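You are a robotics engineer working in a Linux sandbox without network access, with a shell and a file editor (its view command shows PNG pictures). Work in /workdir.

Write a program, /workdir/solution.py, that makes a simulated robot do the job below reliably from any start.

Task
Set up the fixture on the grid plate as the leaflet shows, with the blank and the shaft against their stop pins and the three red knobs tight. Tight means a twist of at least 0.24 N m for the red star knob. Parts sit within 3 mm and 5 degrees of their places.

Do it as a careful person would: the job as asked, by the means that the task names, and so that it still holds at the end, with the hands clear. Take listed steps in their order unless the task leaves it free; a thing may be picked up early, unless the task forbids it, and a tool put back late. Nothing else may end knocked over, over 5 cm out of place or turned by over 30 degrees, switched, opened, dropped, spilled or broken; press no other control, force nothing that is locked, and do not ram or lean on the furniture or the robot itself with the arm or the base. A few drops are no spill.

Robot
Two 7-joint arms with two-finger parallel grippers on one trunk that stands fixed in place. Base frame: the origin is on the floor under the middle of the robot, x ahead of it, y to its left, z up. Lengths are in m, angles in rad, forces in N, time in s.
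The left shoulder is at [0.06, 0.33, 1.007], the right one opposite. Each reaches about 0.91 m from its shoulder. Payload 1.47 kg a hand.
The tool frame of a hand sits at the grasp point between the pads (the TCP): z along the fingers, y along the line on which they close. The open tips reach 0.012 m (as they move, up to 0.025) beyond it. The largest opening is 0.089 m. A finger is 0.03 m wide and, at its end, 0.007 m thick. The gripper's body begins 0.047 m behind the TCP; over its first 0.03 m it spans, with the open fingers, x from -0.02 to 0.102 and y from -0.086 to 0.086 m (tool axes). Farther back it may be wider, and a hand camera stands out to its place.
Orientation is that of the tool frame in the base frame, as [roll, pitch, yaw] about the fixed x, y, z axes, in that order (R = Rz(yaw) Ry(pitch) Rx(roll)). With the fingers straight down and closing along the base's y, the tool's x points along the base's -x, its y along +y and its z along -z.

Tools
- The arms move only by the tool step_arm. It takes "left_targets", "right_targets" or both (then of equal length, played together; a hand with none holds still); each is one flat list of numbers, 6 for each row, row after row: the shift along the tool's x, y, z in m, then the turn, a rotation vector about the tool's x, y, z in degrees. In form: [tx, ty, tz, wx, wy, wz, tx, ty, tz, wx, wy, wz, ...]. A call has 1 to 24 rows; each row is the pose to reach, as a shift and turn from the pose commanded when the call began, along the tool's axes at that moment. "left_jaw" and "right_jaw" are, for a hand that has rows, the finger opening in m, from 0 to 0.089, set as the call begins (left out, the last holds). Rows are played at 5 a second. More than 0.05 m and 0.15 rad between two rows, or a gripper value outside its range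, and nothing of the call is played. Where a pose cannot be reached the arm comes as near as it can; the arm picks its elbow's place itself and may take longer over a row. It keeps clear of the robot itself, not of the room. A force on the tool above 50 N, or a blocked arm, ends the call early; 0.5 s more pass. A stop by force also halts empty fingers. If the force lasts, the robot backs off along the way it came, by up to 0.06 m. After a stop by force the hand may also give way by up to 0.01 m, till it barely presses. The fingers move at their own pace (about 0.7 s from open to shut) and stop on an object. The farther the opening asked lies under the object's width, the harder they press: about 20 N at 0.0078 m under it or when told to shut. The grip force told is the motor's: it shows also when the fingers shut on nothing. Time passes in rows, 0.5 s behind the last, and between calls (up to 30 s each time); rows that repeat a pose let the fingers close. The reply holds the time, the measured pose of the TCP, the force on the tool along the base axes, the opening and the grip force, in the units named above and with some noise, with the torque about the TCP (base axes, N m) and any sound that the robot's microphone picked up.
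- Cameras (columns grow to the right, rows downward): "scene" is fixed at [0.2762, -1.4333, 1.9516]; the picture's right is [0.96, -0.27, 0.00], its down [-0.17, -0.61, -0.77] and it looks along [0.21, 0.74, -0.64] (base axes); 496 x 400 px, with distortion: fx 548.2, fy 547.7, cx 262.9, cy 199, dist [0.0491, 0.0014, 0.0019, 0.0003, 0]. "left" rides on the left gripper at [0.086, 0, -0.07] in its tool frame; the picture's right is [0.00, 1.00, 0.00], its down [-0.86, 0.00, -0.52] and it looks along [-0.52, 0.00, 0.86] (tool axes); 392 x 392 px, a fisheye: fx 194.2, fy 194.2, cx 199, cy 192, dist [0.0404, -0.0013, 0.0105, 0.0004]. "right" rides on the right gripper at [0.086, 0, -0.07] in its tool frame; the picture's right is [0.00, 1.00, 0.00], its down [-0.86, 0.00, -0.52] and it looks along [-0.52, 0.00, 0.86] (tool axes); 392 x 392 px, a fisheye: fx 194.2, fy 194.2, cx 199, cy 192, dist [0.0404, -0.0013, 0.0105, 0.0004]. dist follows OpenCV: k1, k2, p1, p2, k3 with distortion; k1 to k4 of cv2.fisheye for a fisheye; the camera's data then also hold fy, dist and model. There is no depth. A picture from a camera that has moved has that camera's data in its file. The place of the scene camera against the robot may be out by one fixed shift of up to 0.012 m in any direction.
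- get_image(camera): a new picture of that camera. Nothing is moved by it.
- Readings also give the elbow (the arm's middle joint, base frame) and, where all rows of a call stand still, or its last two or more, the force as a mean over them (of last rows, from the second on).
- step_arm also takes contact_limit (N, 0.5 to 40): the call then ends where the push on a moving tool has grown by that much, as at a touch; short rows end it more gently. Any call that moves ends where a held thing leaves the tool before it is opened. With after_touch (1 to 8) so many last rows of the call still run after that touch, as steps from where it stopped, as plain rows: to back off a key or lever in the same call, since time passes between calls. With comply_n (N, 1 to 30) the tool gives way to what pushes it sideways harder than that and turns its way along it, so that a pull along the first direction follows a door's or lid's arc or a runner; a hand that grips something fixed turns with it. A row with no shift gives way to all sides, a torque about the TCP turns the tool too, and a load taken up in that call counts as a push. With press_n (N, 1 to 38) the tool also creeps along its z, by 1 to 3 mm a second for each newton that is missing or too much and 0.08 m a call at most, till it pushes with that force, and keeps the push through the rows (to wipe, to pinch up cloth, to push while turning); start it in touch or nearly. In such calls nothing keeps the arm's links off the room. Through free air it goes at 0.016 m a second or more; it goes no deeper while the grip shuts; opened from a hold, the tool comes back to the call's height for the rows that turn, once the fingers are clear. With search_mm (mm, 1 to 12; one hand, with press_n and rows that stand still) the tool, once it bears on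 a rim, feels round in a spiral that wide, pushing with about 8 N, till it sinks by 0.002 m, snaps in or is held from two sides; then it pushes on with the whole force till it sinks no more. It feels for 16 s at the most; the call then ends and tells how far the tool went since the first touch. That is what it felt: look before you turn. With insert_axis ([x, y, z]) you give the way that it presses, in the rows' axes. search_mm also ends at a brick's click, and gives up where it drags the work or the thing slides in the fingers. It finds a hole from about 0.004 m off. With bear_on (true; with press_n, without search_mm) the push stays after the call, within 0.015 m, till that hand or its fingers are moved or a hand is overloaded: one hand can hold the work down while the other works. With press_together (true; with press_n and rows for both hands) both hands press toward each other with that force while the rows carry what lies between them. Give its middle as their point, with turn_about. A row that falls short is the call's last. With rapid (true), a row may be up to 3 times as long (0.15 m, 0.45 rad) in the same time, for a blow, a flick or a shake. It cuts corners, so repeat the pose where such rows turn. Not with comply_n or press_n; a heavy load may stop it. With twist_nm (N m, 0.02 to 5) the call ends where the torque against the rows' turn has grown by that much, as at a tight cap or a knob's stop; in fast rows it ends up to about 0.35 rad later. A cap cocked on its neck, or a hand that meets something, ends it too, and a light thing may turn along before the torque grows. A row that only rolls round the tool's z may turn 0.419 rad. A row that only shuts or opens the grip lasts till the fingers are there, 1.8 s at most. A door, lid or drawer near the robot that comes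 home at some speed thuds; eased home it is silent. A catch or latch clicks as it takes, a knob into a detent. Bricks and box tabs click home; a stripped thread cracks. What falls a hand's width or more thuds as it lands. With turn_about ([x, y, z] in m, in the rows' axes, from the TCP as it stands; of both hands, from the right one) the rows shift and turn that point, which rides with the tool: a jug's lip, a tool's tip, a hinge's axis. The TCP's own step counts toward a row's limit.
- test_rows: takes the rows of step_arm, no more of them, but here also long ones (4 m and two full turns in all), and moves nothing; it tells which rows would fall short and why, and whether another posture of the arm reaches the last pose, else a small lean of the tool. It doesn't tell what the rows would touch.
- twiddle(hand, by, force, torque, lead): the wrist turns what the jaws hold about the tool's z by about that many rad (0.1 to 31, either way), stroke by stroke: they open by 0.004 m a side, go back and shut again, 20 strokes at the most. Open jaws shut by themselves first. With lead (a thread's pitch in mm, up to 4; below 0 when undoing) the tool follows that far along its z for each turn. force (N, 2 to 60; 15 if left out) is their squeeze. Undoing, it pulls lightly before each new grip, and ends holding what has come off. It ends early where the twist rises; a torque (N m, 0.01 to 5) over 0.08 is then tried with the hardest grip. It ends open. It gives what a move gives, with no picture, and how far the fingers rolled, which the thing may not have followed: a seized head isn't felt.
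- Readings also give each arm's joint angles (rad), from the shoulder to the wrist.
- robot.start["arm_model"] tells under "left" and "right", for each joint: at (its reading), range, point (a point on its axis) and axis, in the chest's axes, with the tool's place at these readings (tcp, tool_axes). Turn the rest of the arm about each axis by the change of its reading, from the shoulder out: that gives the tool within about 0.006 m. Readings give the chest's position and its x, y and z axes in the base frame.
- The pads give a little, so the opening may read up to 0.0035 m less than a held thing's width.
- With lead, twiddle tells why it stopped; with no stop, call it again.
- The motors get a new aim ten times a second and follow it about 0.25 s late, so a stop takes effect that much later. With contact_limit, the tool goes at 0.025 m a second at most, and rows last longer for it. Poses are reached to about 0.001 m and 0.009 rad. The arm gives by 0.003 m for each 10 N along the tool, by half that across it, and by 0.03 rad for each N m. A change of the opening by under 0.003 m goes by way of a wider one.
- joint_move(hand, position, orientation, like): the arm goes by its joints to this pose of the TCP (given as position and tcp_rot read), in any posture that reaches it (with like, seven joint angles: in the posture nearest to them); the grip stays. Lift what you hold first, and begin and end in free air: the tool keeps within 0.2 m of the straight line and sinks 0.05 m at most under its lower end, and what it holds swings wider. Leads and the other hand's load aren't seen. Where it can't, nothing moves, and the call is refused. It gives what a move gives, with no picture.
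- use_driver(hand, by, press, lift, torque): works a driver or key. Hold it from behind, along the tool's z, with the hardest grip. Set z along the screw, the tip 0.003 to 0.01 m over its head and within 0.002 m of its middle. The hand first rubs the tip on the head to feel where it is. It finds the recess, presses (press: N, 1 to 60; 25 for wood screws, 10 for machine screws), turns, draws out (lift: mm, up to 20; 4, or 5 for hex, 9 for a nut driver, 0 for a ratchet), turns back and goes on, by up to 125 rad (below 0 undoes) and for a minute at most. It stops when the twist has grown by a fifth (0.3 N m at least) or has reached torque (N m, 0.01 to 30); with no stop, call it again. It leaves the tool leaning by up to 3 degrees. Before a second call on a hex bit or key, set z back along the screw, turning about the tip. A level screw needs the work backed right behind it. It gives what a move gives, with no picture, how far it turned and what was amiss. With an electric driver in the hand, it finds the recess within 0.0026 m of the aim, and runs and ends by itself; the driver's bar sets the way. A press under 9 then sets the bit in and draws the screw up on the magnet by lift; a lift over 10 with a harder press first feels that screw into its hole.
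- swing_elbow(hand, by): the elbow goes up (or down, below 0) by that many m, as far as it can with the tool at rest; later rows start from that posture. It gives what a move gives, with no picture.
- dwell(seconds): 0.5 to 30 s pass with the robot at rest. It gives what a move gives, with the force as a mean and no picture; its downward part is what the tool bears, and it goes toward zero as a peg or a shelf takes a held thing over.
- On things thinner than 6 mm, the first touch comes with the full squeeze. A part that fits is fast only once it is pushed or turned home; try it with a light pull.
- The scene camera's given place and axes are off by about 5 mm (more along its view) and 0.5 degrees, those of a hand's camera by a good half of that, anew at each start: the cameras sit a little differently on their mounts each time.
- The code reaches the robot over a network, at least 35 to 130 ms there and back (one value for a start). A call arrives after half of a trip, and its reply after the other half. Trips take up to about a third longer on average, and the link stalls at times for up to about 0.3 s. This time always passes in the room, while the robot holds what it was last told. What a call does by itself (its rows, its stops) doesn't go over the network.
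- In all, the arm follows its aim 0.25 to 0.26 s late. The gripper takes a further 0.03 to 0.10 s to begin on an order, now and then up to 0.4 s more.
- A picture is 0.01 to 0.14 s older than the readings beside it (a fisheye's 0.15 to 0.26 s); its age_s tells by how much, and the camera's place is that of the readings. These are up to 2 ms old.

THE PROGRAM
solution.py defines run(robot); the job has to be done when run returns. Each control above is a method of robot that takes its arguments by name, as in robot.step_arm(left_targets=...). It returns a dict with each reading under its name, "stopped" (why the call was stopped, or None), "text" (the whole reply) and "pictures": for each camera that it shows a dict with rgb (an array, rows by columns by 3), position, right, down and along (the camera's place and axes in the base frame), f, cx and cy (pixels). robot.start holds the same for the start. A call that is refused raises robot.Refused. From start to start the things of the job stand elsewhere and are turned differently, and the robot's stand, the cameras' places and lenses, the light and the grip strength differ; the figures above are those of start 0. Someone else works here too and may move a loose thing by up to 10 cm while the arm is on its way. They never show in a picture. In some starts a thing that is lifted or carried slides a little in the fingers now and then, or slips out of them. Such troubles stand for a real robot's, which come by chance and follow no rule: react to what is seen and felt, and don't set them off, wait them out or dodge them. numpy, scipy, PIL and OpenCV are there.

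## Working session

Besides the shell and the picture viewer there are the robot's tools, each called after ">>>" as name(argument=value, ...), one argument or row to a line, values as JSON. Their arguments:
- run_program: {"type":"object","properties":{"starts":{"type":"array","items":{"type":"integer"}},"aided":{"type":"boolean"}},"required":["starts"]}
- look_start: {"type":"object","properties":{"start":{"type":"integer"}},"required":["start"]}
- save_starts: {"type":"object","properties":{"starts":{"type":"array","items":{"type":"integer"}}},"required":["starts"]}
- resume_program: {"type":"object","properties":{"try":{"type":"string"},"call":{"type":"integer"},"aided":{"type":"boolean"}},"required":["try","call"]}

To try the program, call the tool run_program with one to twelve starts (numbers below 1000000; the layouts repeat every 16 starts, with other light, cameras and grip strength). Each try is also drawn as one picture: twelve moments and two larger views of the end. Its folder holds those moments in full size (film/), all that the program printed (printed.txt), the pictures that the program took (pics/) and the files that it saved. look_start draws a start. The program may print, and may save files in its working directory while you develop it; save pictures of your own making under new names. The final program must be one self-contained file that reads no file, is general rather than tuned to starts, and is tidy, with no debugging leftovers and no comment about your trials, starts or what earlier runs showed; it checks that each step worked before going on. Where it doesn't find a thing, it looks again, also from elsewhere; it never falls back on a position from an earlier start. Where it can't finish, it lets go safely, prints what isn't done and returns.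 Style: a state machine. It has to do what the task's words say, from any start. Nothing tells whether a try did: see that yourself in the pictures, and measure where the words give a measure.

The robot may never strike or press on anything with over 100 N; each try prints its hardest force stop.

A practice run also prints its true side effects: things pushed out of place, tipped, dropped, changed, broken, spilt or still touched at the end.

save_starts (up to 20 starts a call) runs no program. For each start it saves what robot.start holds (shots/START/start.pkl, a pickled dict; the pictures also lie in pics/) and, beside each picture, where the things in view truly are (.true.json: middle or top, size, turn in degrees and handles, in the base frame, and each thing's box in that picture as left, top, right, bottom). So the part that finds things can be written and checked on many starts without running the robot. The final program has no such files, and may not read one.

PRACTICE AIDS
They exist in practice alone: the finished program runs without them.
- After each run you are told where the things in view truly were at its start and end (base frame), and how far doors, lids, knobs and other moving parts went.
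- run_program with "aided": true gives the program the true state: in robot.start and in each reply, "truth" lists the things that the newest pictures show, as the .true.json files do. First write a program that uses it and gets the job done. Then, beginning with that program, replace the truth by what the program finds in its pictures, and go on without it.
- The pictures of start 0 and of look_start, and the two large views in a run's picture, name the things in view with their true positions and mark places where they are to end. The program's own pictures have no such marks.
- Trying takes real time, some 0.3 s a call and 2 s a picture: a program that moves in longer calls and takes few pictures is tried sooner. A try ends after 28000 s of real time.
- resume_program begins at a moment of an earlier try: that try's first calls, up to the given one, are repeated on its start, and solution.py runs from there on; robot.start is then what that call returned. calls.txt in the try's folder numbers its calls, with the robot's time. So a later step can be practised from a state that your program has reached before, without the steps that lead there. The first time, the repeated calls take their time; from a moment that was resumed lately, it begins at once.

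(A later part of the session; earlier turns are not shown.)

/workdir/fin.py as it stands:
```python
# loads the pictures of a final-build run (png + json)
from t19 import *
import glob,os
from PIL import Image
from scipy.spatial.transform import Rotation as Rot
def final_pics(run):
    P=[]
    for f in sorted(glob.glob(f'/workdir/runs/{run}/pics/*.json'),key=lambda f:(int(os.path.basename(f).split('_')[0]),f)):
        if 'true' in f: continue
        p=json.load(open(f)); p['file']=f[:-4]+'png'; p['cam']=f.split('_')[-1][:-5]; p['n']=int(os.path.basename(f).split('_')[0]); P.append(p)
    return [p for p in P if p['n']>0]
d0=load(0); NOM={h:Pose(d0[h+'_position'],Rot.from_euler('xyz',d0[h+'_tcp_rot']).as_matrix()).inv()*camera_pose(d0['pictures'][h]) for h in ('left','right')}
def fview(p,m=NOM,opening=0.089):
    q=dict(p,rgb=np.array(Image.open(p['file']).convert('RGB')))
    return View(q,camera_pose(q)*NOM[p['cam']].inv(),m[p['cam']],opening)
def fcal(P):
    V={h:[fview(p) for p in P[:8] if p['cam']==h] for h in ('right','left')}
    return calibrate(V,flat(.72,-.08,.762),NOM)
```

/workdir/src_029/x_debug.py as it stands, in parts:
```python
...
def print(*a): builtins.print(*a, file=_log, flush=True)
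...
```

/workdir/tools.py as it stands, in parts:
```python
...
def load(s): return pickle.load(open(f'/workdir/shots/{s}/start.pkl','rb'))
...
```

View /workdir/v/a.png

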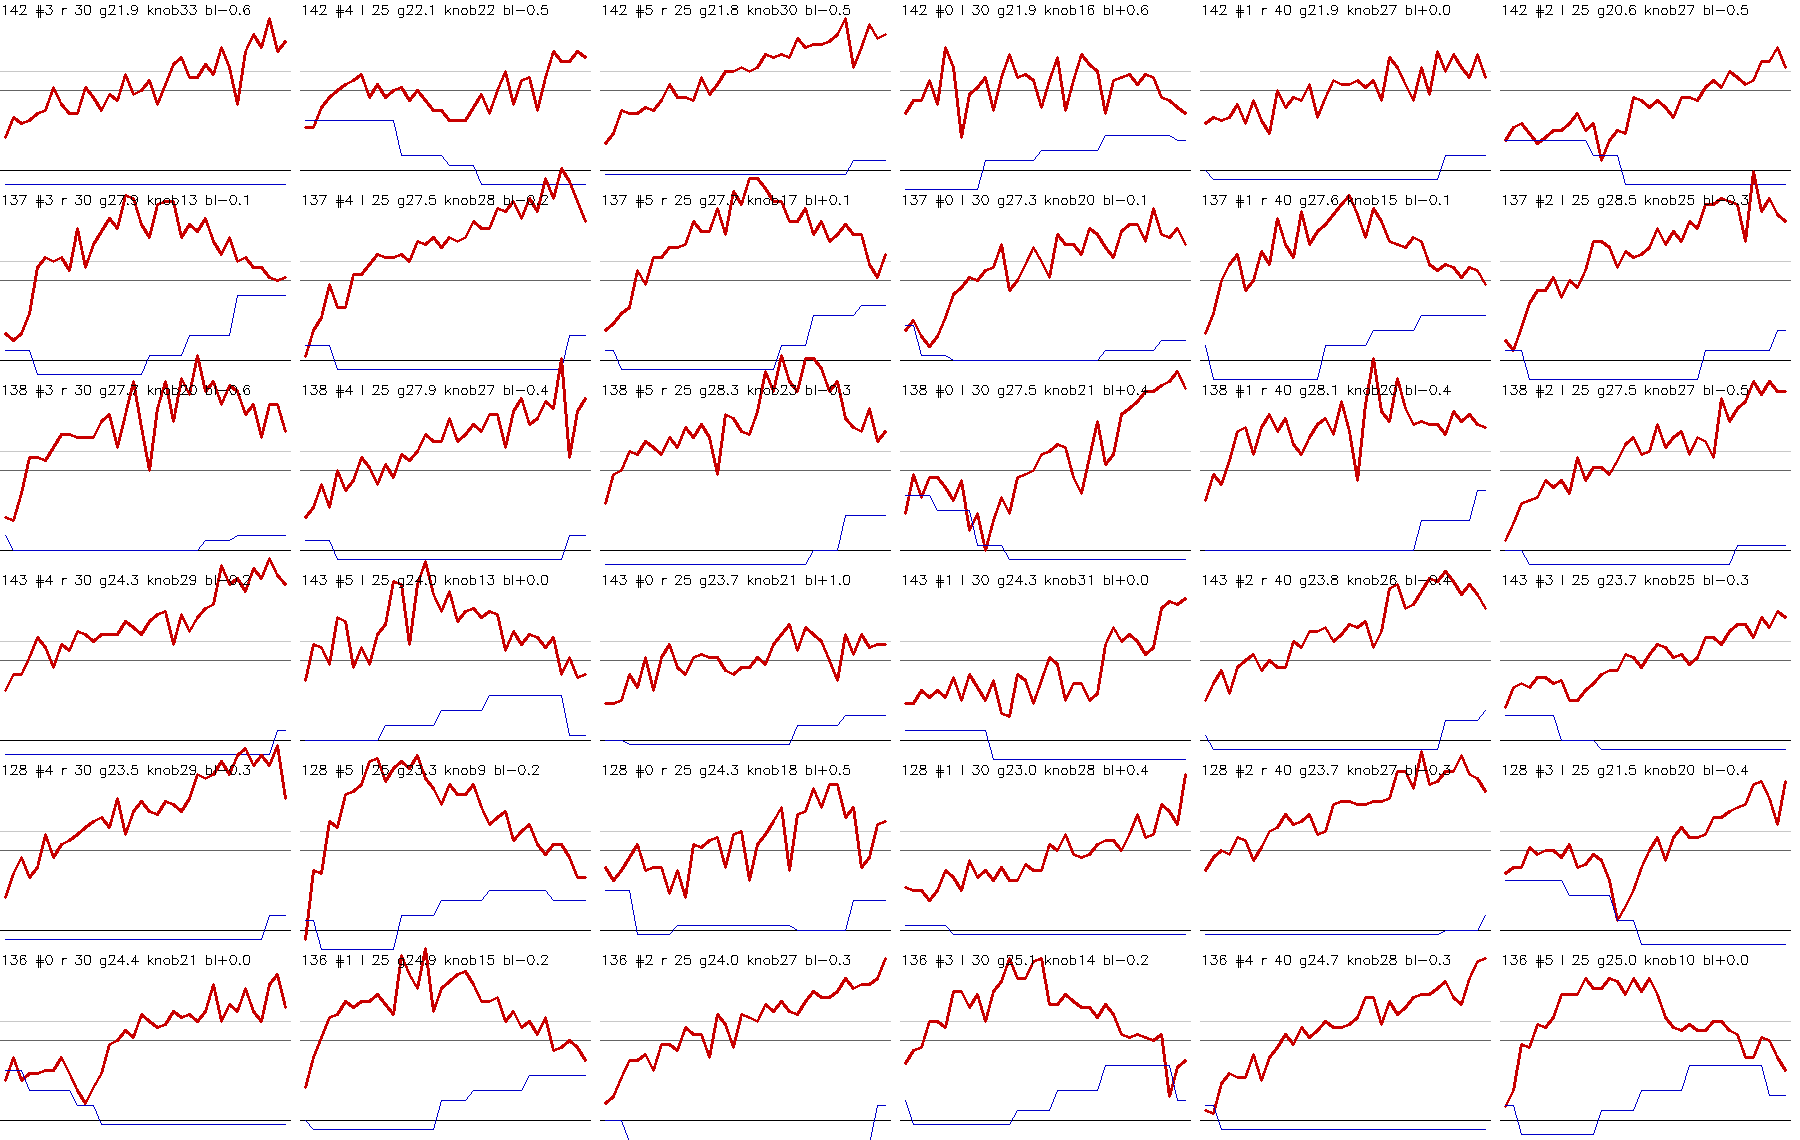

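```bash
cd /workdir && grep -n "Trouble" runs/030_start141/log.txt; n=$(grep -n "did not get through" runs/030_start141/log.txt | head -1 | cut -d: -f1); sed -n "$((n-24)),$((n+14))p" runs/030_start141/log.txt | cut -c1-230; echo; n=$(grep -n "did not get through" runs/030_start145/log.txt | head -1 | cut -d: -f1); sed -n "$((n-8)),$((n+1))p" runs/030_start145/log.txt | cut -c1-230; grep -c "did not get through" runs/02[35]_*/log.txt | grep -v ":0"; grep -h "did not get" runs/02[79]_*/printed.txt
```

```text
777:Trouble with the star knob at row 2, column 3: the right arm did not get through: out of reach.
FOUND star knob 0 [ 0.548 -0.577  0.755] 0 0 0.9
offset star knob [-233.0745 -587.1061  -82.    ] 0.0 0.0
== choose the star knob at row 2, column 3
== plan the star knob at row 2, column 3
plan 1.73 screw_on right [-30.  40.   0.] [78. 40.  0.] 0.035 [ 0.548 -0.577  0.74 ] [0.7794 0.0108 0.822 ]
== approach the star knob at row 2, column 3
  #530 976.3 step r n8 [0.5406, -0.573, 0.8872] [-29.9, 40.0, -0.2] F[1.0, -0.3, 0.8] T[-0.05, -0.04, 0.02] o0.0646 g0.1 q[0.1, 0.2, -0.7, 2.5, -0.5, -0.2, 0.5] {'right_jaw': 0.065}  
  #531 978.4 step r n8 [0.5415, -0.5738, 0.824] [-29.9, 40.0, -0.2] F[0.5, -0.8, -0.1] T[0.0, -0.03, -0.06] o0.0646 g0.1 q[0.0, 0.4, -0.6, 2.5, -0.4, -0.4, 0.5]   
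  #532 pic 83 right
refit [-0.6583 -0.3463  0.    ] 0.0 0.87 0.92
== pick the star knob at row 2, column 3
  #533 979.7 step r n3 [0.5403, -0.572, 0.8088] [-29.9, 40.0, -0.2] F[-0.4, -0.1, 0.4] T[0.02, -0.02, 0.02] o0.0447 g0.1 q[0.0, 0.4, -0.6, 2.5, -0.4, -0.5, 0.5] {'right_jaw': 0.045}  
  #534 982.1 step r n7 [0.5394, -0.5722, 0.773] [-30.4, 39.9, 0.5] F[-0.6, -1.0, -0.2] T[0.0, -0.03, 0.02] o0.0447 g0.0 q[0.0, 0.6, -0.6, 2.4, -0.4, -0.6, 0.6] {'contact_limit': 5}  
  #535 983.3 step r n3 [0.5399, -0.5712, 0.7741] [-30.4, 39.9, 0.5] F[0.2, 0.0, 0.2] T[0.01, 0.0, 0.0] o0.0447 g0.0 q[0.0, 0.6, -0.6, 2.5, -0.4, -0.6, 0.6]   
  #536 984.5 step r n3 [0.5399, -0.5723, 0.7725] [-30.4, 39.9, 0.5] F[-1.1, -0.4, -0.1] T[-0.01, -0.02, 0.02] o0.0447 g0.0 q[0.0, 0.6, -0.6, 2.4, -0.4, -0.6, 0.6]   
  #537 985.7 step r n2 [0.5399, -0.5723, 0.7726] [-30.4, 39.9, 0.5] F[-0.4, 0.1, 0.1] T[0.02, 0.0, -0.02] o0.036 g28.0 q[0.0, 0.6, -0.6, 2.4, -0.4, -0.6, 0.6] {'right_jaw': 0.0}  
width 0.036 [-0.1449  0.0825 -0.7279]
  #538 987.0 step r n4 [0.5396, -0.5734, 0.7921] [-30.3, 39.9, 0.5] F[-0.5, -0.2, -0.6] T[0.0, 0.0, -0.01] o0.036 g28.3 q[0.0, 0.5, -0.6, 2.5, -0.4, -0.5, 0.6]   
== carry the star knob at row 2, column 3
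  #539 992.4 step r n22 [0.619, -0.3824, 0.8184] [5.5, 39.8, 0.1] F[0.8, -0.4, 0.3] T[0.02, -0.01, -0.02] o0.036 g27.8 q[-0.1, 0.4, -0.2, 2.3, -0.9, -0.4, 0.6]   
  #540 997.6 step r n22 [0.712, -0.157, 0.8762] [48.4, 39.9, -0.3] F[0.8, 0.6, 0.0] T[0.0, 0.01, -0.02] o0.036 g28.4 q[0.2, 0.9, -0.3, 1.1, -2.2, -0.9, 1.8]   
  #541 998.9 step r n18 [0.7249, -0.1266, 0.8799] [53.7, 40.2, 0.1] F[0.2, 0.1, -0.1] T[0.01, 0.0, -0.01] o0.036 g28.2 q[0.2, 1.2, -0.4, 0.5, -2.2, -1.1, 2.0]   ['right hand out of reach, approached as far as the arm can: row 3 (r
  #542 1000.0 step r n17 [0.7249, -0.1266, 0.8804] [53.7, 40.2, 0.1] F[-0.4, -0.8, -0.4] T[0.0, -0.01, -0.02] o0.036 g28.3 q[0.2, 1.2, -0.4, 0.5, -2.2, -1.1, 2.0]   ['right hand out of reach, approached as far as the arm can: row 
  #543 1000.8 step r n13 [0.724, -0.1253, 0.8801] [54.2, 40.3, -0.0] F[-0.6, -0.3, -0.6] T[-0.05, 0.04, 0.0] o0.036 g27.6 q[0.2, 1.2, -0.4, 0.5, -2.2, -1.1, 2.0]   ['right hand out of reach, approached as far as the arm can: row 1
Trouble with the star knob at row 2, column 3: the right arm did not get through: out of reach.
== recover the star knob at row 2, column 3
  #544 1002.8 step r n9 [0.7224, -0.1243, 0.9034] [54.2, 40.4, -0.3] F[0.2, -0.4, -1.1] T[-0.01, 0.01, -0.01] o0.036 g27.7 q[0.2, 1.2, -0.8, 0.5, -1.8, -1.2, 2.0] {'contact_limit': 12}  ['right hand out of reach, approached as far
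== carry the star knob at row 2, column 3
  #545 1008.0 step r n22 [0.5497, -0.0844, 0.8157] [29.9, 40.0, 0.2] F[0.2, 1.1, 0.0] T[-0.02, -0.01, 0.01] o0.0354 g28.0 q[1.0, 0.5, -0.7, 2.4, -0.9, -0.5, 0.8]   
== set_down the star knob at row 2, column 3
  #546 1010.8 step r n11 [0.552, -0.0852, 0.7768] [29.9, 40.0, 0.2] F[0.3, 0.5, -0.9] T[0.0, -0.02, 0.04] o0.0354 g28.0 q[1.0, 0.7, -0.7, 2.3, -0.8, -0.6, 0.8] {'contact_limit': 5}  
  #547 1012.0 step r n3 [0.5524, -0.0845, 0.7767] [29.9, 40.0, 0.2] F[-0.2, -0.2, 0.7] T[0.01, 0.0, 0.0] o0.0354 g28.3 q[1.0, 0.7, -0.7, 2.3, -0.8, -0.6, 0.8]   
  #548 1013.2 step r n3 [0.5517, -0.0842, 0.777] [29.9, 40.0, 0.2] F[0.1, 0.5, -0.3] T[-0.01, -0.02, -0.01] o0.0354 g27.8 q[1.0, 0.7, -0.7, 2.3, -0.8, -0.6, 0.8]   
  #549 1014.4 step r n3 [0.5519, -0.0843, 0.7756] [29.9, 40.0, 0.2] F[0.0, 0.6, -1.1] T[-0.01, 0.01, 0.0] o0.0354 g28.2 q[1.0, 0.7, -0.7, 2.3, -0.8, -0.6, 0.8]   
  #550 1015.6 step r n3 [0.5505, -0.0848, 0.7768] [29.9, 40.0, 0.2] F[0.0, 0.2, 0.6] T[0.01, 0.01, -0.03] o0.0354 g27.6 q[1.0, 0.7, -0.7, 2.3, -0.8, -0.6, 0.8]   
  #551 1016.8 step r n3 [0.5518, -0.0843, 0.7765] [29.9, 40.0, 0.2] F[0.7, 0.0, -1.4] T[-0.02, -0.02, -0.02] o0.0354 g28.0 q[1.0, 0.7, -0.7, 2.3, -0.8, -0.6, 0.8]   
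  #552 1018.9 step r n11 [0.5516, -0.0853, 0.7729] [29.9, 40.0, 0.2] F[-0.4, -1.6, -0.1] T[0.02, -0.02, -0.01] o0.0354 g27.0 q[1.0, 0.7, -0.7, 2.3, -0.7, -0.7, 0.8] {'contact_limit': 2.5} STOP 8: touch 
down [ 0.0762 -0.7832  0.3204]
  #553 1020.1 step r n2 [0.5516, -0.0853, 0.7728] [29.9, 40.0, 0.2] F[0.5, 0.2, -0.3] T[0.0, 0.03, -0.03] o0.0395 g0.0 q[1.0, 0.7, -0.7, 2.3, -0.7, -0.7, 0.8] {'right_jaw': 0.04}  

  #786 1456.9 step r n2 [0.6103, -0.3802, 0.7746] [-10.2, 40.1, 0.2] F[-0.3, 0.0, 2.6] T[-0.03, -0.05, 0.01] o0.0355 g25.5 q[-0.8, 0.6, 0.6, 2.1, -2.3, 0.3, 2.1] {'right_jaw': 0.0}  
width 0.0355 [ 0.5418 -0.1159  1.3619]
  #787 1458.3 step r n4 [0.6089, -0.3784, 0.7928] [-10.2, 39.9, 0.3] F[0.6, 0.0, -0.3] T[0.0, 0.0, -0.01] o0.0355 g26.3 q[-0.8, 0.5, 0.6, 2.1, -2.3, 0.2, 2.1]   
== carry the star knob at row 2, column 3
  #788 1463.5 step r n22 [0.6925, -0.1938, 0.865] [32.6, 39.7, -0.0] F[0.0, -0.9, -0.2] T[0.0, -0.02, -0.05] o0.0355 g26.0 q[0.2, 0.7, -0.3, 1.5, -2.1, -0.6, 1.8]   
  #789 1466.1 step r n22 [0.7272, -0.109, 0.8707] [52.4, 40.2, -0.0] F[1.2, -0.8, 0.1] T[-0.04, -0.01, 0.04] o0.0355 g26.0 q[0.2, 1.2, -0.4, 0.5, -2.1, -1.1, 2.0]   ['right hand out of reach, approached as far as the arm can: row 
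  #790 1467.6 step r n17 [0.7279, -0.1049, 0.852] [53.2, 40.2, -0.1] F[0.3, -0.1, -0.4] T[-0.02, -0.01, -0.02] o0.0355 g26.0 q[0.2, 1.3, -0.5, 0.4, -2.0, -1.1, 2.0]   ['right hand out of reach, approached as far as the arm can: ro
  #791 1468.3 step r n12 [0.7279, -0.105, 0.8521] [53.2, 40.2, -0.0] F[-0.3, 0.6, -1.6] T[0.0, 0.01, 0.0] o0.0355 g25.9 q[0.2, 1.3, -0.5, 0.4, -2.0, -1.1, 2.0]   ['right hand out of reach, approached as far as the arm can: row 1 (
Trouble with the star knob at row 2, column 3: the right arm did not get through: out of reach.
== recover the star knob at row 2, column 3
Trouble with the star knob at row 2, column 3: the right arm did not get through: out of reach.
Trouble with the star knob at row 2, column 3: the right arm did not get through: out of reach.
```

```bash
cd /workdir && grep -h "hover lobes\|^M " runs/031_start143/log.txt | sed 's/blank.*lobes//' | head -20 | tr '\n' ';'; echo; cat runs/029_start141/printed.txt; python3 - <<'EOF'
import pickle
d=pickle.load(open('/workdir/shots/0/start.pkl','rb')); print(d['arm_model']['right']['range'])
EOF
```

```text
M before             r t1201  2.1 0.62;hover lobes 0.3 0.43;hover lobes 33.1 0.51;M after              r t1260  33.0 0.59;hover lobes 32.2 0.54;hover lobes 14.0 0.60;M before             l t1303  14.0 0.69;hover lobes 14.9 0.60;hover lobes 33.8 0.61;M after              l t1356  34.4 0.56;hover lobes 34.0 0.56;hover lobes 3.0 0.55;M before             r t1396  3.9 0.57;hover lobes 3.1 0.59;hover lobes 28.3 0.64;M after              r t1447  29.7 0.62;hover lobes 29.1 0.58;hover lobes 10.2 0.58;M before             l t1487  9.9 0.70;hover lobes 9.9 0.50;
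The fixture is set up; the knobs hold 0.34, 0.32, 0.31 N m.
[[-3.05433, 3.05433], [-2.02458, 2.05949], [-3.05433, 3.05433], [-0.05236, 3.15905], [-3.05433, 3.05433], [-1.65806, 3.10669], [-3.05433, 3.05433]]
```

```bash
cd /workdir && grep -n "STOP" runs/023_start100/log.txt runs/025_*/log.txt runs/030_*/log.txt runs/031_*/log.txt | grep -v "touch\|twist\|torque\|left the tool\|search" | cut -c1-420 | head; python3 - <<'EOF'
import re
L=[l.split() for l in open('/workdir/runs/029_start141/calls.txt')]
t=[float(l[1]) for l in L]; 
import glob,os,json,numpy as np
for i,l in enumerate(L):
    if l[3]=='joint_move': print(l[0],l[1],end=' | ')
EOF
```

```text
runs/023_start100/log.txt:1347:  #858 1408.7 step r n12 [0.7783, 0.0, 0.8635] [77.1, 39.9, 1.2] F[-1.0, -1.8, -0.2] T[-0.02, 0.03, -0.05] o0.0348 g27.7 q[-0.1, 1.4, 1.2, 0.7, -0.6, 1.0, -1.0] {'contact_limit': 4} STOP 6: the force on the tool passed its limit at 50 N (the readings are from after the stop); the commanded pose is now the measured one ['stops so far: 1, the hardest at 50 N']
1 3.2 | 2 6.5 | 12 27.0 | 22 54.7 | 32 81.9 | 56 127.9 | 83 176.2 | 108 220.1 | 162 319.8 | 233 441.9 | 258 490.6 | 304 590.3 | 333 636.9 | 361 686.9 | 1102 1997.6 | 
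```

```bash
cd /workdir && cat t41.py; timeout 200 python3 t41.py 029_start141 2>&1 | awk 'NR>14' | cut -c1-90 | paste - - | head -70
```

```text
from fin import *
run=sys.argv[1]; P=final_pics(run); T={int(l.split()[0]):float(l.split()[1]) for l in open(f'runs/{run}/calls.txt')}
a,b=float(sys.argv[2]),float(sys.argv[3])
for k,p in enumerate(P):
    t=T.get(p['n']-1,0)
    if a<t<b:
        tool=camera_pose(p)*NOM[p['cam']].inv(); builtins.print(k,p['n'],t,p['cam'][0],tool.p,np.round(lean_of(tool.R)))
```

```bash
cd /workdir && sed -n 1325,1362p runs/023_start100/log.txt | cut -c1-260; timeout 200 python3 t41.py 029_start141 900 1400 | cut -c1-80; awk '$2>1040 && $2<1130 {printf "%s:%s%s ", $1,$2,($4=="get_image"?"P":"")}' runs/029_start141/calls.txt
```

```text
plan 1.73 screw_on right [-20.  40.  -0.] [78. 40.  0.] 0.035 [ 0.5534 -0.5127  0.74  ] [0.7797 0.0097 0.822 ]
== approach the star knob at row 2, column 3
  #843 1384.3 step r n18 [0.5418, -0.5088, 0.8746] [-20.5, 40.1, 0.4] F[-0.1, 0.0, -0.7] T[0.02, 0.0, -0.01] o0.0644 g0.1 q[0.1, 0.1, -0.6, 2.6, -0.5, -0.3, 0.4] {'right_jaw': 0.065}  
  #844 1386.3 step r n7 [0.5453, -0.5123, 0.824] [-19.7, 39.8, -0.2] F[0.3, 0.2, 0.1] T[0.01, 0.0, 0.0] o0.0644 g0.0 q[0.1, 0.3, -0.5, 2.5, -0.5, -0.4, 0.5]   
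  #845 pic 155 right
refit [-0.7532 -0.0655  0.    ] 0.0 0.89 0.93
== pick the star knob at row 2, column 3
  #846 1387.5 step r n3 [0.5436, -0.5088, 0.8084] [-20.2, 39.8, -0.2] F[0.1, -0.4, -0.3] T[0.04, 0.02, 0.0] o0.0443 g0.1 q[0.1, 0.4, -0.6, 2.6, -0.4, -0.5, 0.5] {'right_jaw': 0.045}  
  #847 1390.0 step r n7 [0.5436, -0.5109, 0.7737] [-20.0, 40.1, 0.1] F[0.9, 0.3, -0.3] T[0.02, 0.04, 0.02] o0.0443 g0.1 q[0.1, 0.5, -0.5, 2.5, -0.4, -0.6, 0.5] {'contact_limit': 5}  
  #848 1391.1 step r n3 [0.5441, -0.5086, 0.7739] [-20.0, 40.1, 0.1] F[-0.5, -0.2, 0.0] T[-0.03, 0.01, 0.03] o0.0443 g0.0 q[0.1, 0.5, -0.5, 2.5, -0.4, -0.6, 0.5]   
  #849 1392.3 step r n3 [0.5445, -0.5097, 0.7737] [-20.0, 40.1, 0.1] F[-0.1, -0.8, -0.7] T[-0.02, 0.01, -0.01] o0.0443 g0.1 q[0.1, 0.5, -0.5, 2.5, -0.4, -0.6, 0.5]   
  #850 1393.4 step r n3 [0.5444, -0.5097, 0.7727] [-20.0, 40.1, 0.1] F[-0.5, -0.3, 0.9] T[-0.03, 0.04, -0.03] o0.0443 g0.0 q[0.1, 0.5, -0.5, 2.5, -0.4, -0.6, 0.5]   
  #851 1394.6 step r n2 [0.5444, -0.5097, 0.7727] [-20.0, 40.1, 0.1] F[-0.5, -0.8, -0.3] T[0.02, 0.01, 0.03] o0.035 g28.1 q[0.1, 0.5, -0.5, 2.5, -0.4, -0.6, 0.5] {'right_jaw': 0.0}  
width 0.035 [ 0.3736 -0.1026 -0.6249]
  #852 1396.0 step r n4 [0.5437, -0.5092, 0.7922] [-20.0, 40.1, 0.1] F[0.4, -0.6, 0.5] T[-0.02, -0.03, 0.01] o0.035 g27.9 q[0.1, 0.5, -0.5, 2.5, -0.4, -0.6, 0.5]   
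== carry the star knob at row 2, column 3
  #853 1401.9 step r n24 [0.7774, 0.0009, 0.8793] [78.1, 39.9, -0.5] F[0.6, -0.3, -0.5] T[0.01, 0.0, -0.03] o0.035 g28.4 q[-0.1, 1.4, 1.2, 0.8, -0.7, 1.0, -0.9]   
== screw_on the star knob at row 2, column 3
  #854 1403.7 step r n6 [0.7771, 0.0022, 0.868] [77.5, 40.1, 0.4] F[-0.6, 0.9, -0.9] T[0.04, 0.02, 0.03] o0.035 g28.1 q[-0.1, 1.4, 1.2, 0.8, -0.6, 1.0, -0.9] {'contact_limit': 5}  
  #855 1404.8 step r n3 [0.7772, 0.001, 0.8667] [77.5, 40.1, 0.4] F[0.1, -0.2, -0.8] T[0.06, 0.0, 0.02] o0.035 g27.8 q[-0.1, 1.4, 1.2, 0.8, -0.6, 1.0, -0.9]   
  #856 1406.0 step r n3 [0.7783, 0.0006, 0.8672] [77.5, 40.1, 0.4] F[-0.5, 0.3, -1.1] T[0.0, 0.02, 0.0] o0.035 g27.5 q[-0.1, 1.4, 1.2, 0.8, -0.6, 1.0, -0.9]   
  #857 1407.2 step r n3 [0.778, 0.0017, 0.867] [77.5, 40.1, 0.4] F[0.2, -0.1, -0.4] T[0.03, 0.0, 0.0] o0.035 g27.6 q[-0.1, 1.4, 1.2, 0.8, -0.6, 1.0, -0.9]   
  #858 1408.7 step r n12 [0.7783, 0.0, 0.8635] [77.1, 39.9, 1.2] F[-1.0, -1.8, -0.2] T[-0.02, 0.03, -0.05] o0.0348 g27.7 q[-0.1, 1.4, 1.2, 0.7, -0.6, 1.0, -1.0] {'contact_limit': 4} STOP 6: the force on the tool passed its limit at 50 N (the readings are from 
down 0.008778882822231826 15
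  #859 1412.3 step r n15 [0.7713, 0.0144, 0.8634] [-27.1, 39.3, 0.3] F[-3.9, -1.8, 0.2] T[0.21, 0.13, -0.01] o0.0348 g27.9 q[0.5, 1.1, 0.2, 0.8, -0.9, 1.0, 1.4] {'twist_nm': 0.15}  ['stops so far: 1, the hardest at 50 N']
stroke None
  #860 1414.2 step r n7 [0.7713, 0.0144, 0.8634] [-27.1, 39.3, 0.3] F[-4.7, -1.4, -3.2] T[0.22, -0.03, 0.0] o0.0348 g27.5 q[0.5, 1.1, 0.2, 0.8, -0.9, 1.0, 1.4] {'contact_limit': 5}  ['stops so far: 1, the hardest at 50 N']
pull True [0. 0. 0.] [-4.7 -1.4 -3.2]
  #861 1415.8 step r n2 [0.7713, 0.0144, 0.8634] [-27.2, 39.3, 0.3] F[-0.6, -0.1, 0.1] T[0.03, 0.0, -0.01] o0.0468 g0.0 q[0.5, 1.1, 0.2, 0.8, -0.9, 1.0, 1.4] {'right_jaw': 0.047}  ['stops so far: 1, the hardest at 50 N']
  #862 1417.8 step r n7 [0.773, 0.0146, 0.9176] [-26.7, 39.6, -0.3] F[0.7, -0.1, -0.5] T[-0.01, 0.02, -0.03] o0.0468 g0.1 q[0.5, 1.1, 0.2, 0.7, -0.9, 1.1, 1.3]   ['stops so far: 1, the hardest at 50 N']
  #863 1419.2 step r n4 [0.7705, 0.0138, 0.912] [-27.2, 39.0, 0.4] F[0.0, -0.7, -0.8] T[-0.01, -0.01, -0.03] o0.0468 g0.0 q[0.5, 1.1, 0.2, 0.7, -0.9, 1.1, 1.4]   ['stops so far: 1, the hardest at 50 N']
== run_down the star knob at row 2, column 3
  #864 1423.4 step r n18 [0.778, -0.0001, 0.9063] [77.8, 39.9, -0.4] F[0.8, -0.6, 0.2] T[0.01, -0.03, -0.02] o0.0468 g0.1 q[-0.1, 1.3, 1.2, 0.8, -0.6, 1.0, -0.9] {'right_jaw': 0.047}  ['stops so far: 1, the hardest at 50 N']
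  #865 1426.5 step r n9 [0.7775, 0.0004, 0.8548] [77.7, 40.1, 0.5] F[-1.3, -0.4, 0.3] T[0.0, -0.02, -0.01] o0.0468 g0.1 q[-0.1, 1.4, 1.2, 0.8, -0.6, 0.9, -1.0] {'contact_limit': 5}  ['stops so far: 1, the hardest at 50 N']
  #866 1427.6 step r n3 [0.7774, 0.0007, 0.8558] [77.7, 40.1, 0.5] F[0.5, 0.9, 0.7] T[0.0, 0.04, 0.04] o0.0468 g0.1 q[-0.1, 1.4, 1.2, 0.8, -0.6, 0.9, -1.0]   ['stops so far: 1, the hardest at 50 N']
  #867 1428.8 step r n3 [0.7774, 0.0007, 0.8558] [77.7, 40.1, 0.5] F[-0.1, 0.5, 0.2] T[0.01, 0.02, 0.02] o0.0468 g0.0 q[-0.1, 1.4, 1.2, 0.8, -0.6, 0.9, -1.0]   ['stops so far: 1, the hardest at 50 N']
  #868 1430.0 step r n3 [0.7782, 0.0018, 0.8557] [77.7, 40.1, 0.5] F[-0.3, 0.1, -0.4] T[0.01, 0.02, -0.01] o0.0468 g0.0 q[-0.1, 1.4, 1.1, 0.8, -0.6, 1.0, -1.0]   ['stops so far: 1, the hardest at 50 N']
  #869 1431.1 step r n2 [0.7784, 0.0017, 0.8558] [77.6, 40.2, 0.4] F[3.7, 2.6, 0.0] T[-0.01, 0.0, 0.01] o0.0355 g27.5 q[-0.1, 1.4, 1.1, 0.8, -0.6, 0.9, -1.0] {'right_jaw': 0.0}  ['stops so far: 1, the hardest at 50 N']
51 508 936.5 r [ 0.768 -0.082  0.874] [25. 30.  0.]
52 510 938.9 r [ 0.669 -0.043  0.874] [25. 30. -0.]
53 512 941.2 r [0.702 0.063 0.875] [25. 30. -0.]
54 514 945.9 r [0.772 0.009 0.875] [25. 30.  0.]
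55 517 951.7 r [ 0.581 -0.329  0.82 ] [60. 20. -0.]
56 538 974.5 r [ 0.694 -0.231  0.874] [16. 12. -0.]
57 540 976.6 r [ 0.604 -0.173  0.873] [16. 12. -0.]
58 542 978.7 r [ 0.648 -0.073  0.871] [16. 12. -0.]
59 544 980.8 r [ 0.72  -0.141  0.874] [16. 12. -0.]
60 547 982.9 r [ 0.642 -0.342  0.821] [89. 15. -0.]
61 568 1009.2 r [ 0.654 -0.084  0.876] [30. 12. -0.]
62 570 1012.5 r [ 0.556 -0.048  0.874] [30. 12.  0.]
63 573 1016.3 r [0.576 0.055 0.874] [30. 12. -0.]
64 575 1019.1 r [0.658 0.012 0.875] [30. 12.  0.]
65 577 1025.7 r [ 0.709 -0.201  0.875] [18. 30. -0.]
66 579 1032.2 r [ 0.618 -0.15   0.875] [18. 30.  0.]
67 581 1035.2 r [ 0.66  -0.046  0.876] [18. 30.  0.]
68 583 1040.3 r [ 0.729 -0.11   0.875] [18. 30. -0.]
69 585 1043.5 r [ 0.713 -0.089  0.875] [27. 30. -0.]
70 587 1049.7 r [ 0.614 -0.048  0.875] [27. 30.  0.]
71 589 1053.9 r [0.64  0.051 0.877] [27. 30. -0.]
72 591 1056.7 r [0.722 0.007 0.874] [27. 30. -0.]
73 593 1061.9 r [ 0.766 -0.084  0.873] [25. 30.  0.]
74 595 1066.7 r [ 0.671 -0.041  0.875] [25. 30.  0.]
75 597 1071.8 r [0.701 0.064 0.874] [26. 30. -1.]
76 599 1076.6 r [0.773 0.008 0.874] [25. 30.  0.]
77 603 1086.6 r [ 0.694 -0.229  0.874] [16. 12. -0.]
78 605 1091.7 r [ 0.605 -0.172  0.875] [16. 12. -0.]
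79 607 1096.5 r [ 0.649 -0.075  0.874] [16. 12.  0.]
80 609 1101.7 r [ 0.719 -0.14   0.874] [16. 12. -0.]
81 611 1106.9 r [ 0.655 -0.083  0.874] [30. 12. -0.]
82 613 1112.6 r [ 0.558 -0.049  0.872] [30. 12. -0.]
83 616 1121.6 r [0.576 0.055 0.873] [30. 12. -0.]
84 618 1126.8 r [0.66  0.011 0.872] [30. 12. -0.]
85 622 1136.7 r [ 0.615 -0.421  0.821] [-10.  40.   0.]
582:1040.3 583:1042.3 584:1043.5 585:1045.4 586:1049.7 587:1052.7 588:1053.9 589:1055.0 590:1056.7 591:1060.3 592:1061.9 593:1065.5 594:1066.7 595:1070.2 596:1071.8 597:1075.4 598:1076.6 599:1080.2 600:1081.8 601:1085.4 602:1086.6 603:1090.1 604:1091.7 605:1095.3 606:1096.5 607:1100.1 608:1101.7 609:1105.2 610:1106.9 611:1110.5 612:1112.6 613:1116.2 614:1118.0 615:1121.6 616:1123.2 617:1126.8 618:1128.0 
```

```bash
cd /workdir; ls; cmp solution.py sol_029.py && echo same; wc -l src/* solution.py; grep -n "def \|^class " src/g_job.py
```

```text
base.py
build.py
cal005.pkl
dev.py
e0.py
e1.py
e10.py
e11.py
e12.py
e2.py
e3.py
e5.py
e6.py
e7.py
e8.py
e9.py
ed.py
endsheet.py
endsheet2.py
fin.py
kin.py
lg
lg2
lint.py
pics
q.py
r0.py
r1.py
runs
sheet.py
shots
sol_027.py
sol_029.py
solution.py
src
src_022
src_023
src_025
src_026
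src_027
src_029
src_old19
start0
t1.py
t10.py
t11.py
t12.py
t13.py
t14.py
t15.py
t16.py
t17.py
t18.py
t19.py
t2.py
t20.py
t21.py
t22.py
t23.py
t24.py
t25.py
t26.py
t27.py
t28.py
t29.py
t3.py
t30.py
t31.py
t32.py
t33.py
t34.py
t35.py
t36.py
t37.py
t38.py
t39.py
t4.py
t40.py
t41.py
t42.py
t43.py
t44.py
t45.py
t46.py
t47.py
t5.py
t6.py
t7.py
t8.py
t9.py
tools.py
v
same
    92 src/a_head.py
   145 src/b_view.py
    88 src/c_plate.py
   453 src/d_parts.py
   165 src/e_arm.py
   322 src/f_plan.py
   784 src/g_job.py
    45 src/x_debug.py
  2013 solution.py
  4107 total
5:class Step:
8:    def __init__(self, kind, place):
13:    def is_done(self):
16:    def __str__(self):
60:class Job:
63:    def __init__(self, robot):
72:    def run(self):
87:    def things(self):
90:    def place(self, step):
93:    def spots(self):
96:    def free_places(self, kind, things):
102:    def offset(self, step, thing):
106:    def is_near(self, thing):
109:    def is_in_place(self, step, thing):
120:    def is_only_turned(self, step, thing):
123:    def mate(self, step, kind):
128:    def holds(self):
131:    def expect_hold(self):
137:    def bulk(self, opening):
142:    def clear_level(self, *poses):
147:    def carrying_level(self, pose):
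156:    def route(self, arm, goal):
173:    def park(self, arm):
178:    def travel(self, arm, goal, jaw=None):
193:    def look_from(self, arm, offset, heading, tilt):
197:    def look_round(self, point):
210:    def glimpse_plate(self):
222:    def observe(self, step):
230:    def descend(self, arm, tool):
238:    def rise(self, arm):
243:    def unfold(self):
248:    def find_plate(self):
268:    def survey_bench(self):
285:    def survey_rack(self):
299:    def search(self):
339:    def choose(self):
351:    def plan(self):
389:    def approach(self):
409:    def drag(self):
424:    def pick(self):
445:    def carry(self):
454:    def lower(self, tool, height):
462:    def sink(self, entry):
475:    def insert(self):
479:    def slip_on(self):
483:    def lay_blank(self):
501:    def lay_shaft(self):
514:    def push_shaft(self):
529:    def set_down(self):
541:    def release(self):
547:    def check_peg(self):
559:    def check(self):
577:    def accept(self):
585:    def check_loose_parts(self):
598:    def square(self):
617:    def stroke(self, arm, tool, sweep, height):
624:    def knob_grasp(self):
633:    def screw_on(self):
656:    def run_down(self):
679:    def loosen(self):
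694:    def choose_knob(self):
699:    def tighten(self):
721:    def recover(self):
746:    def inspect(self):
761:    def give_up(self):
773:    def finish(self):
783:def run(robot):
```

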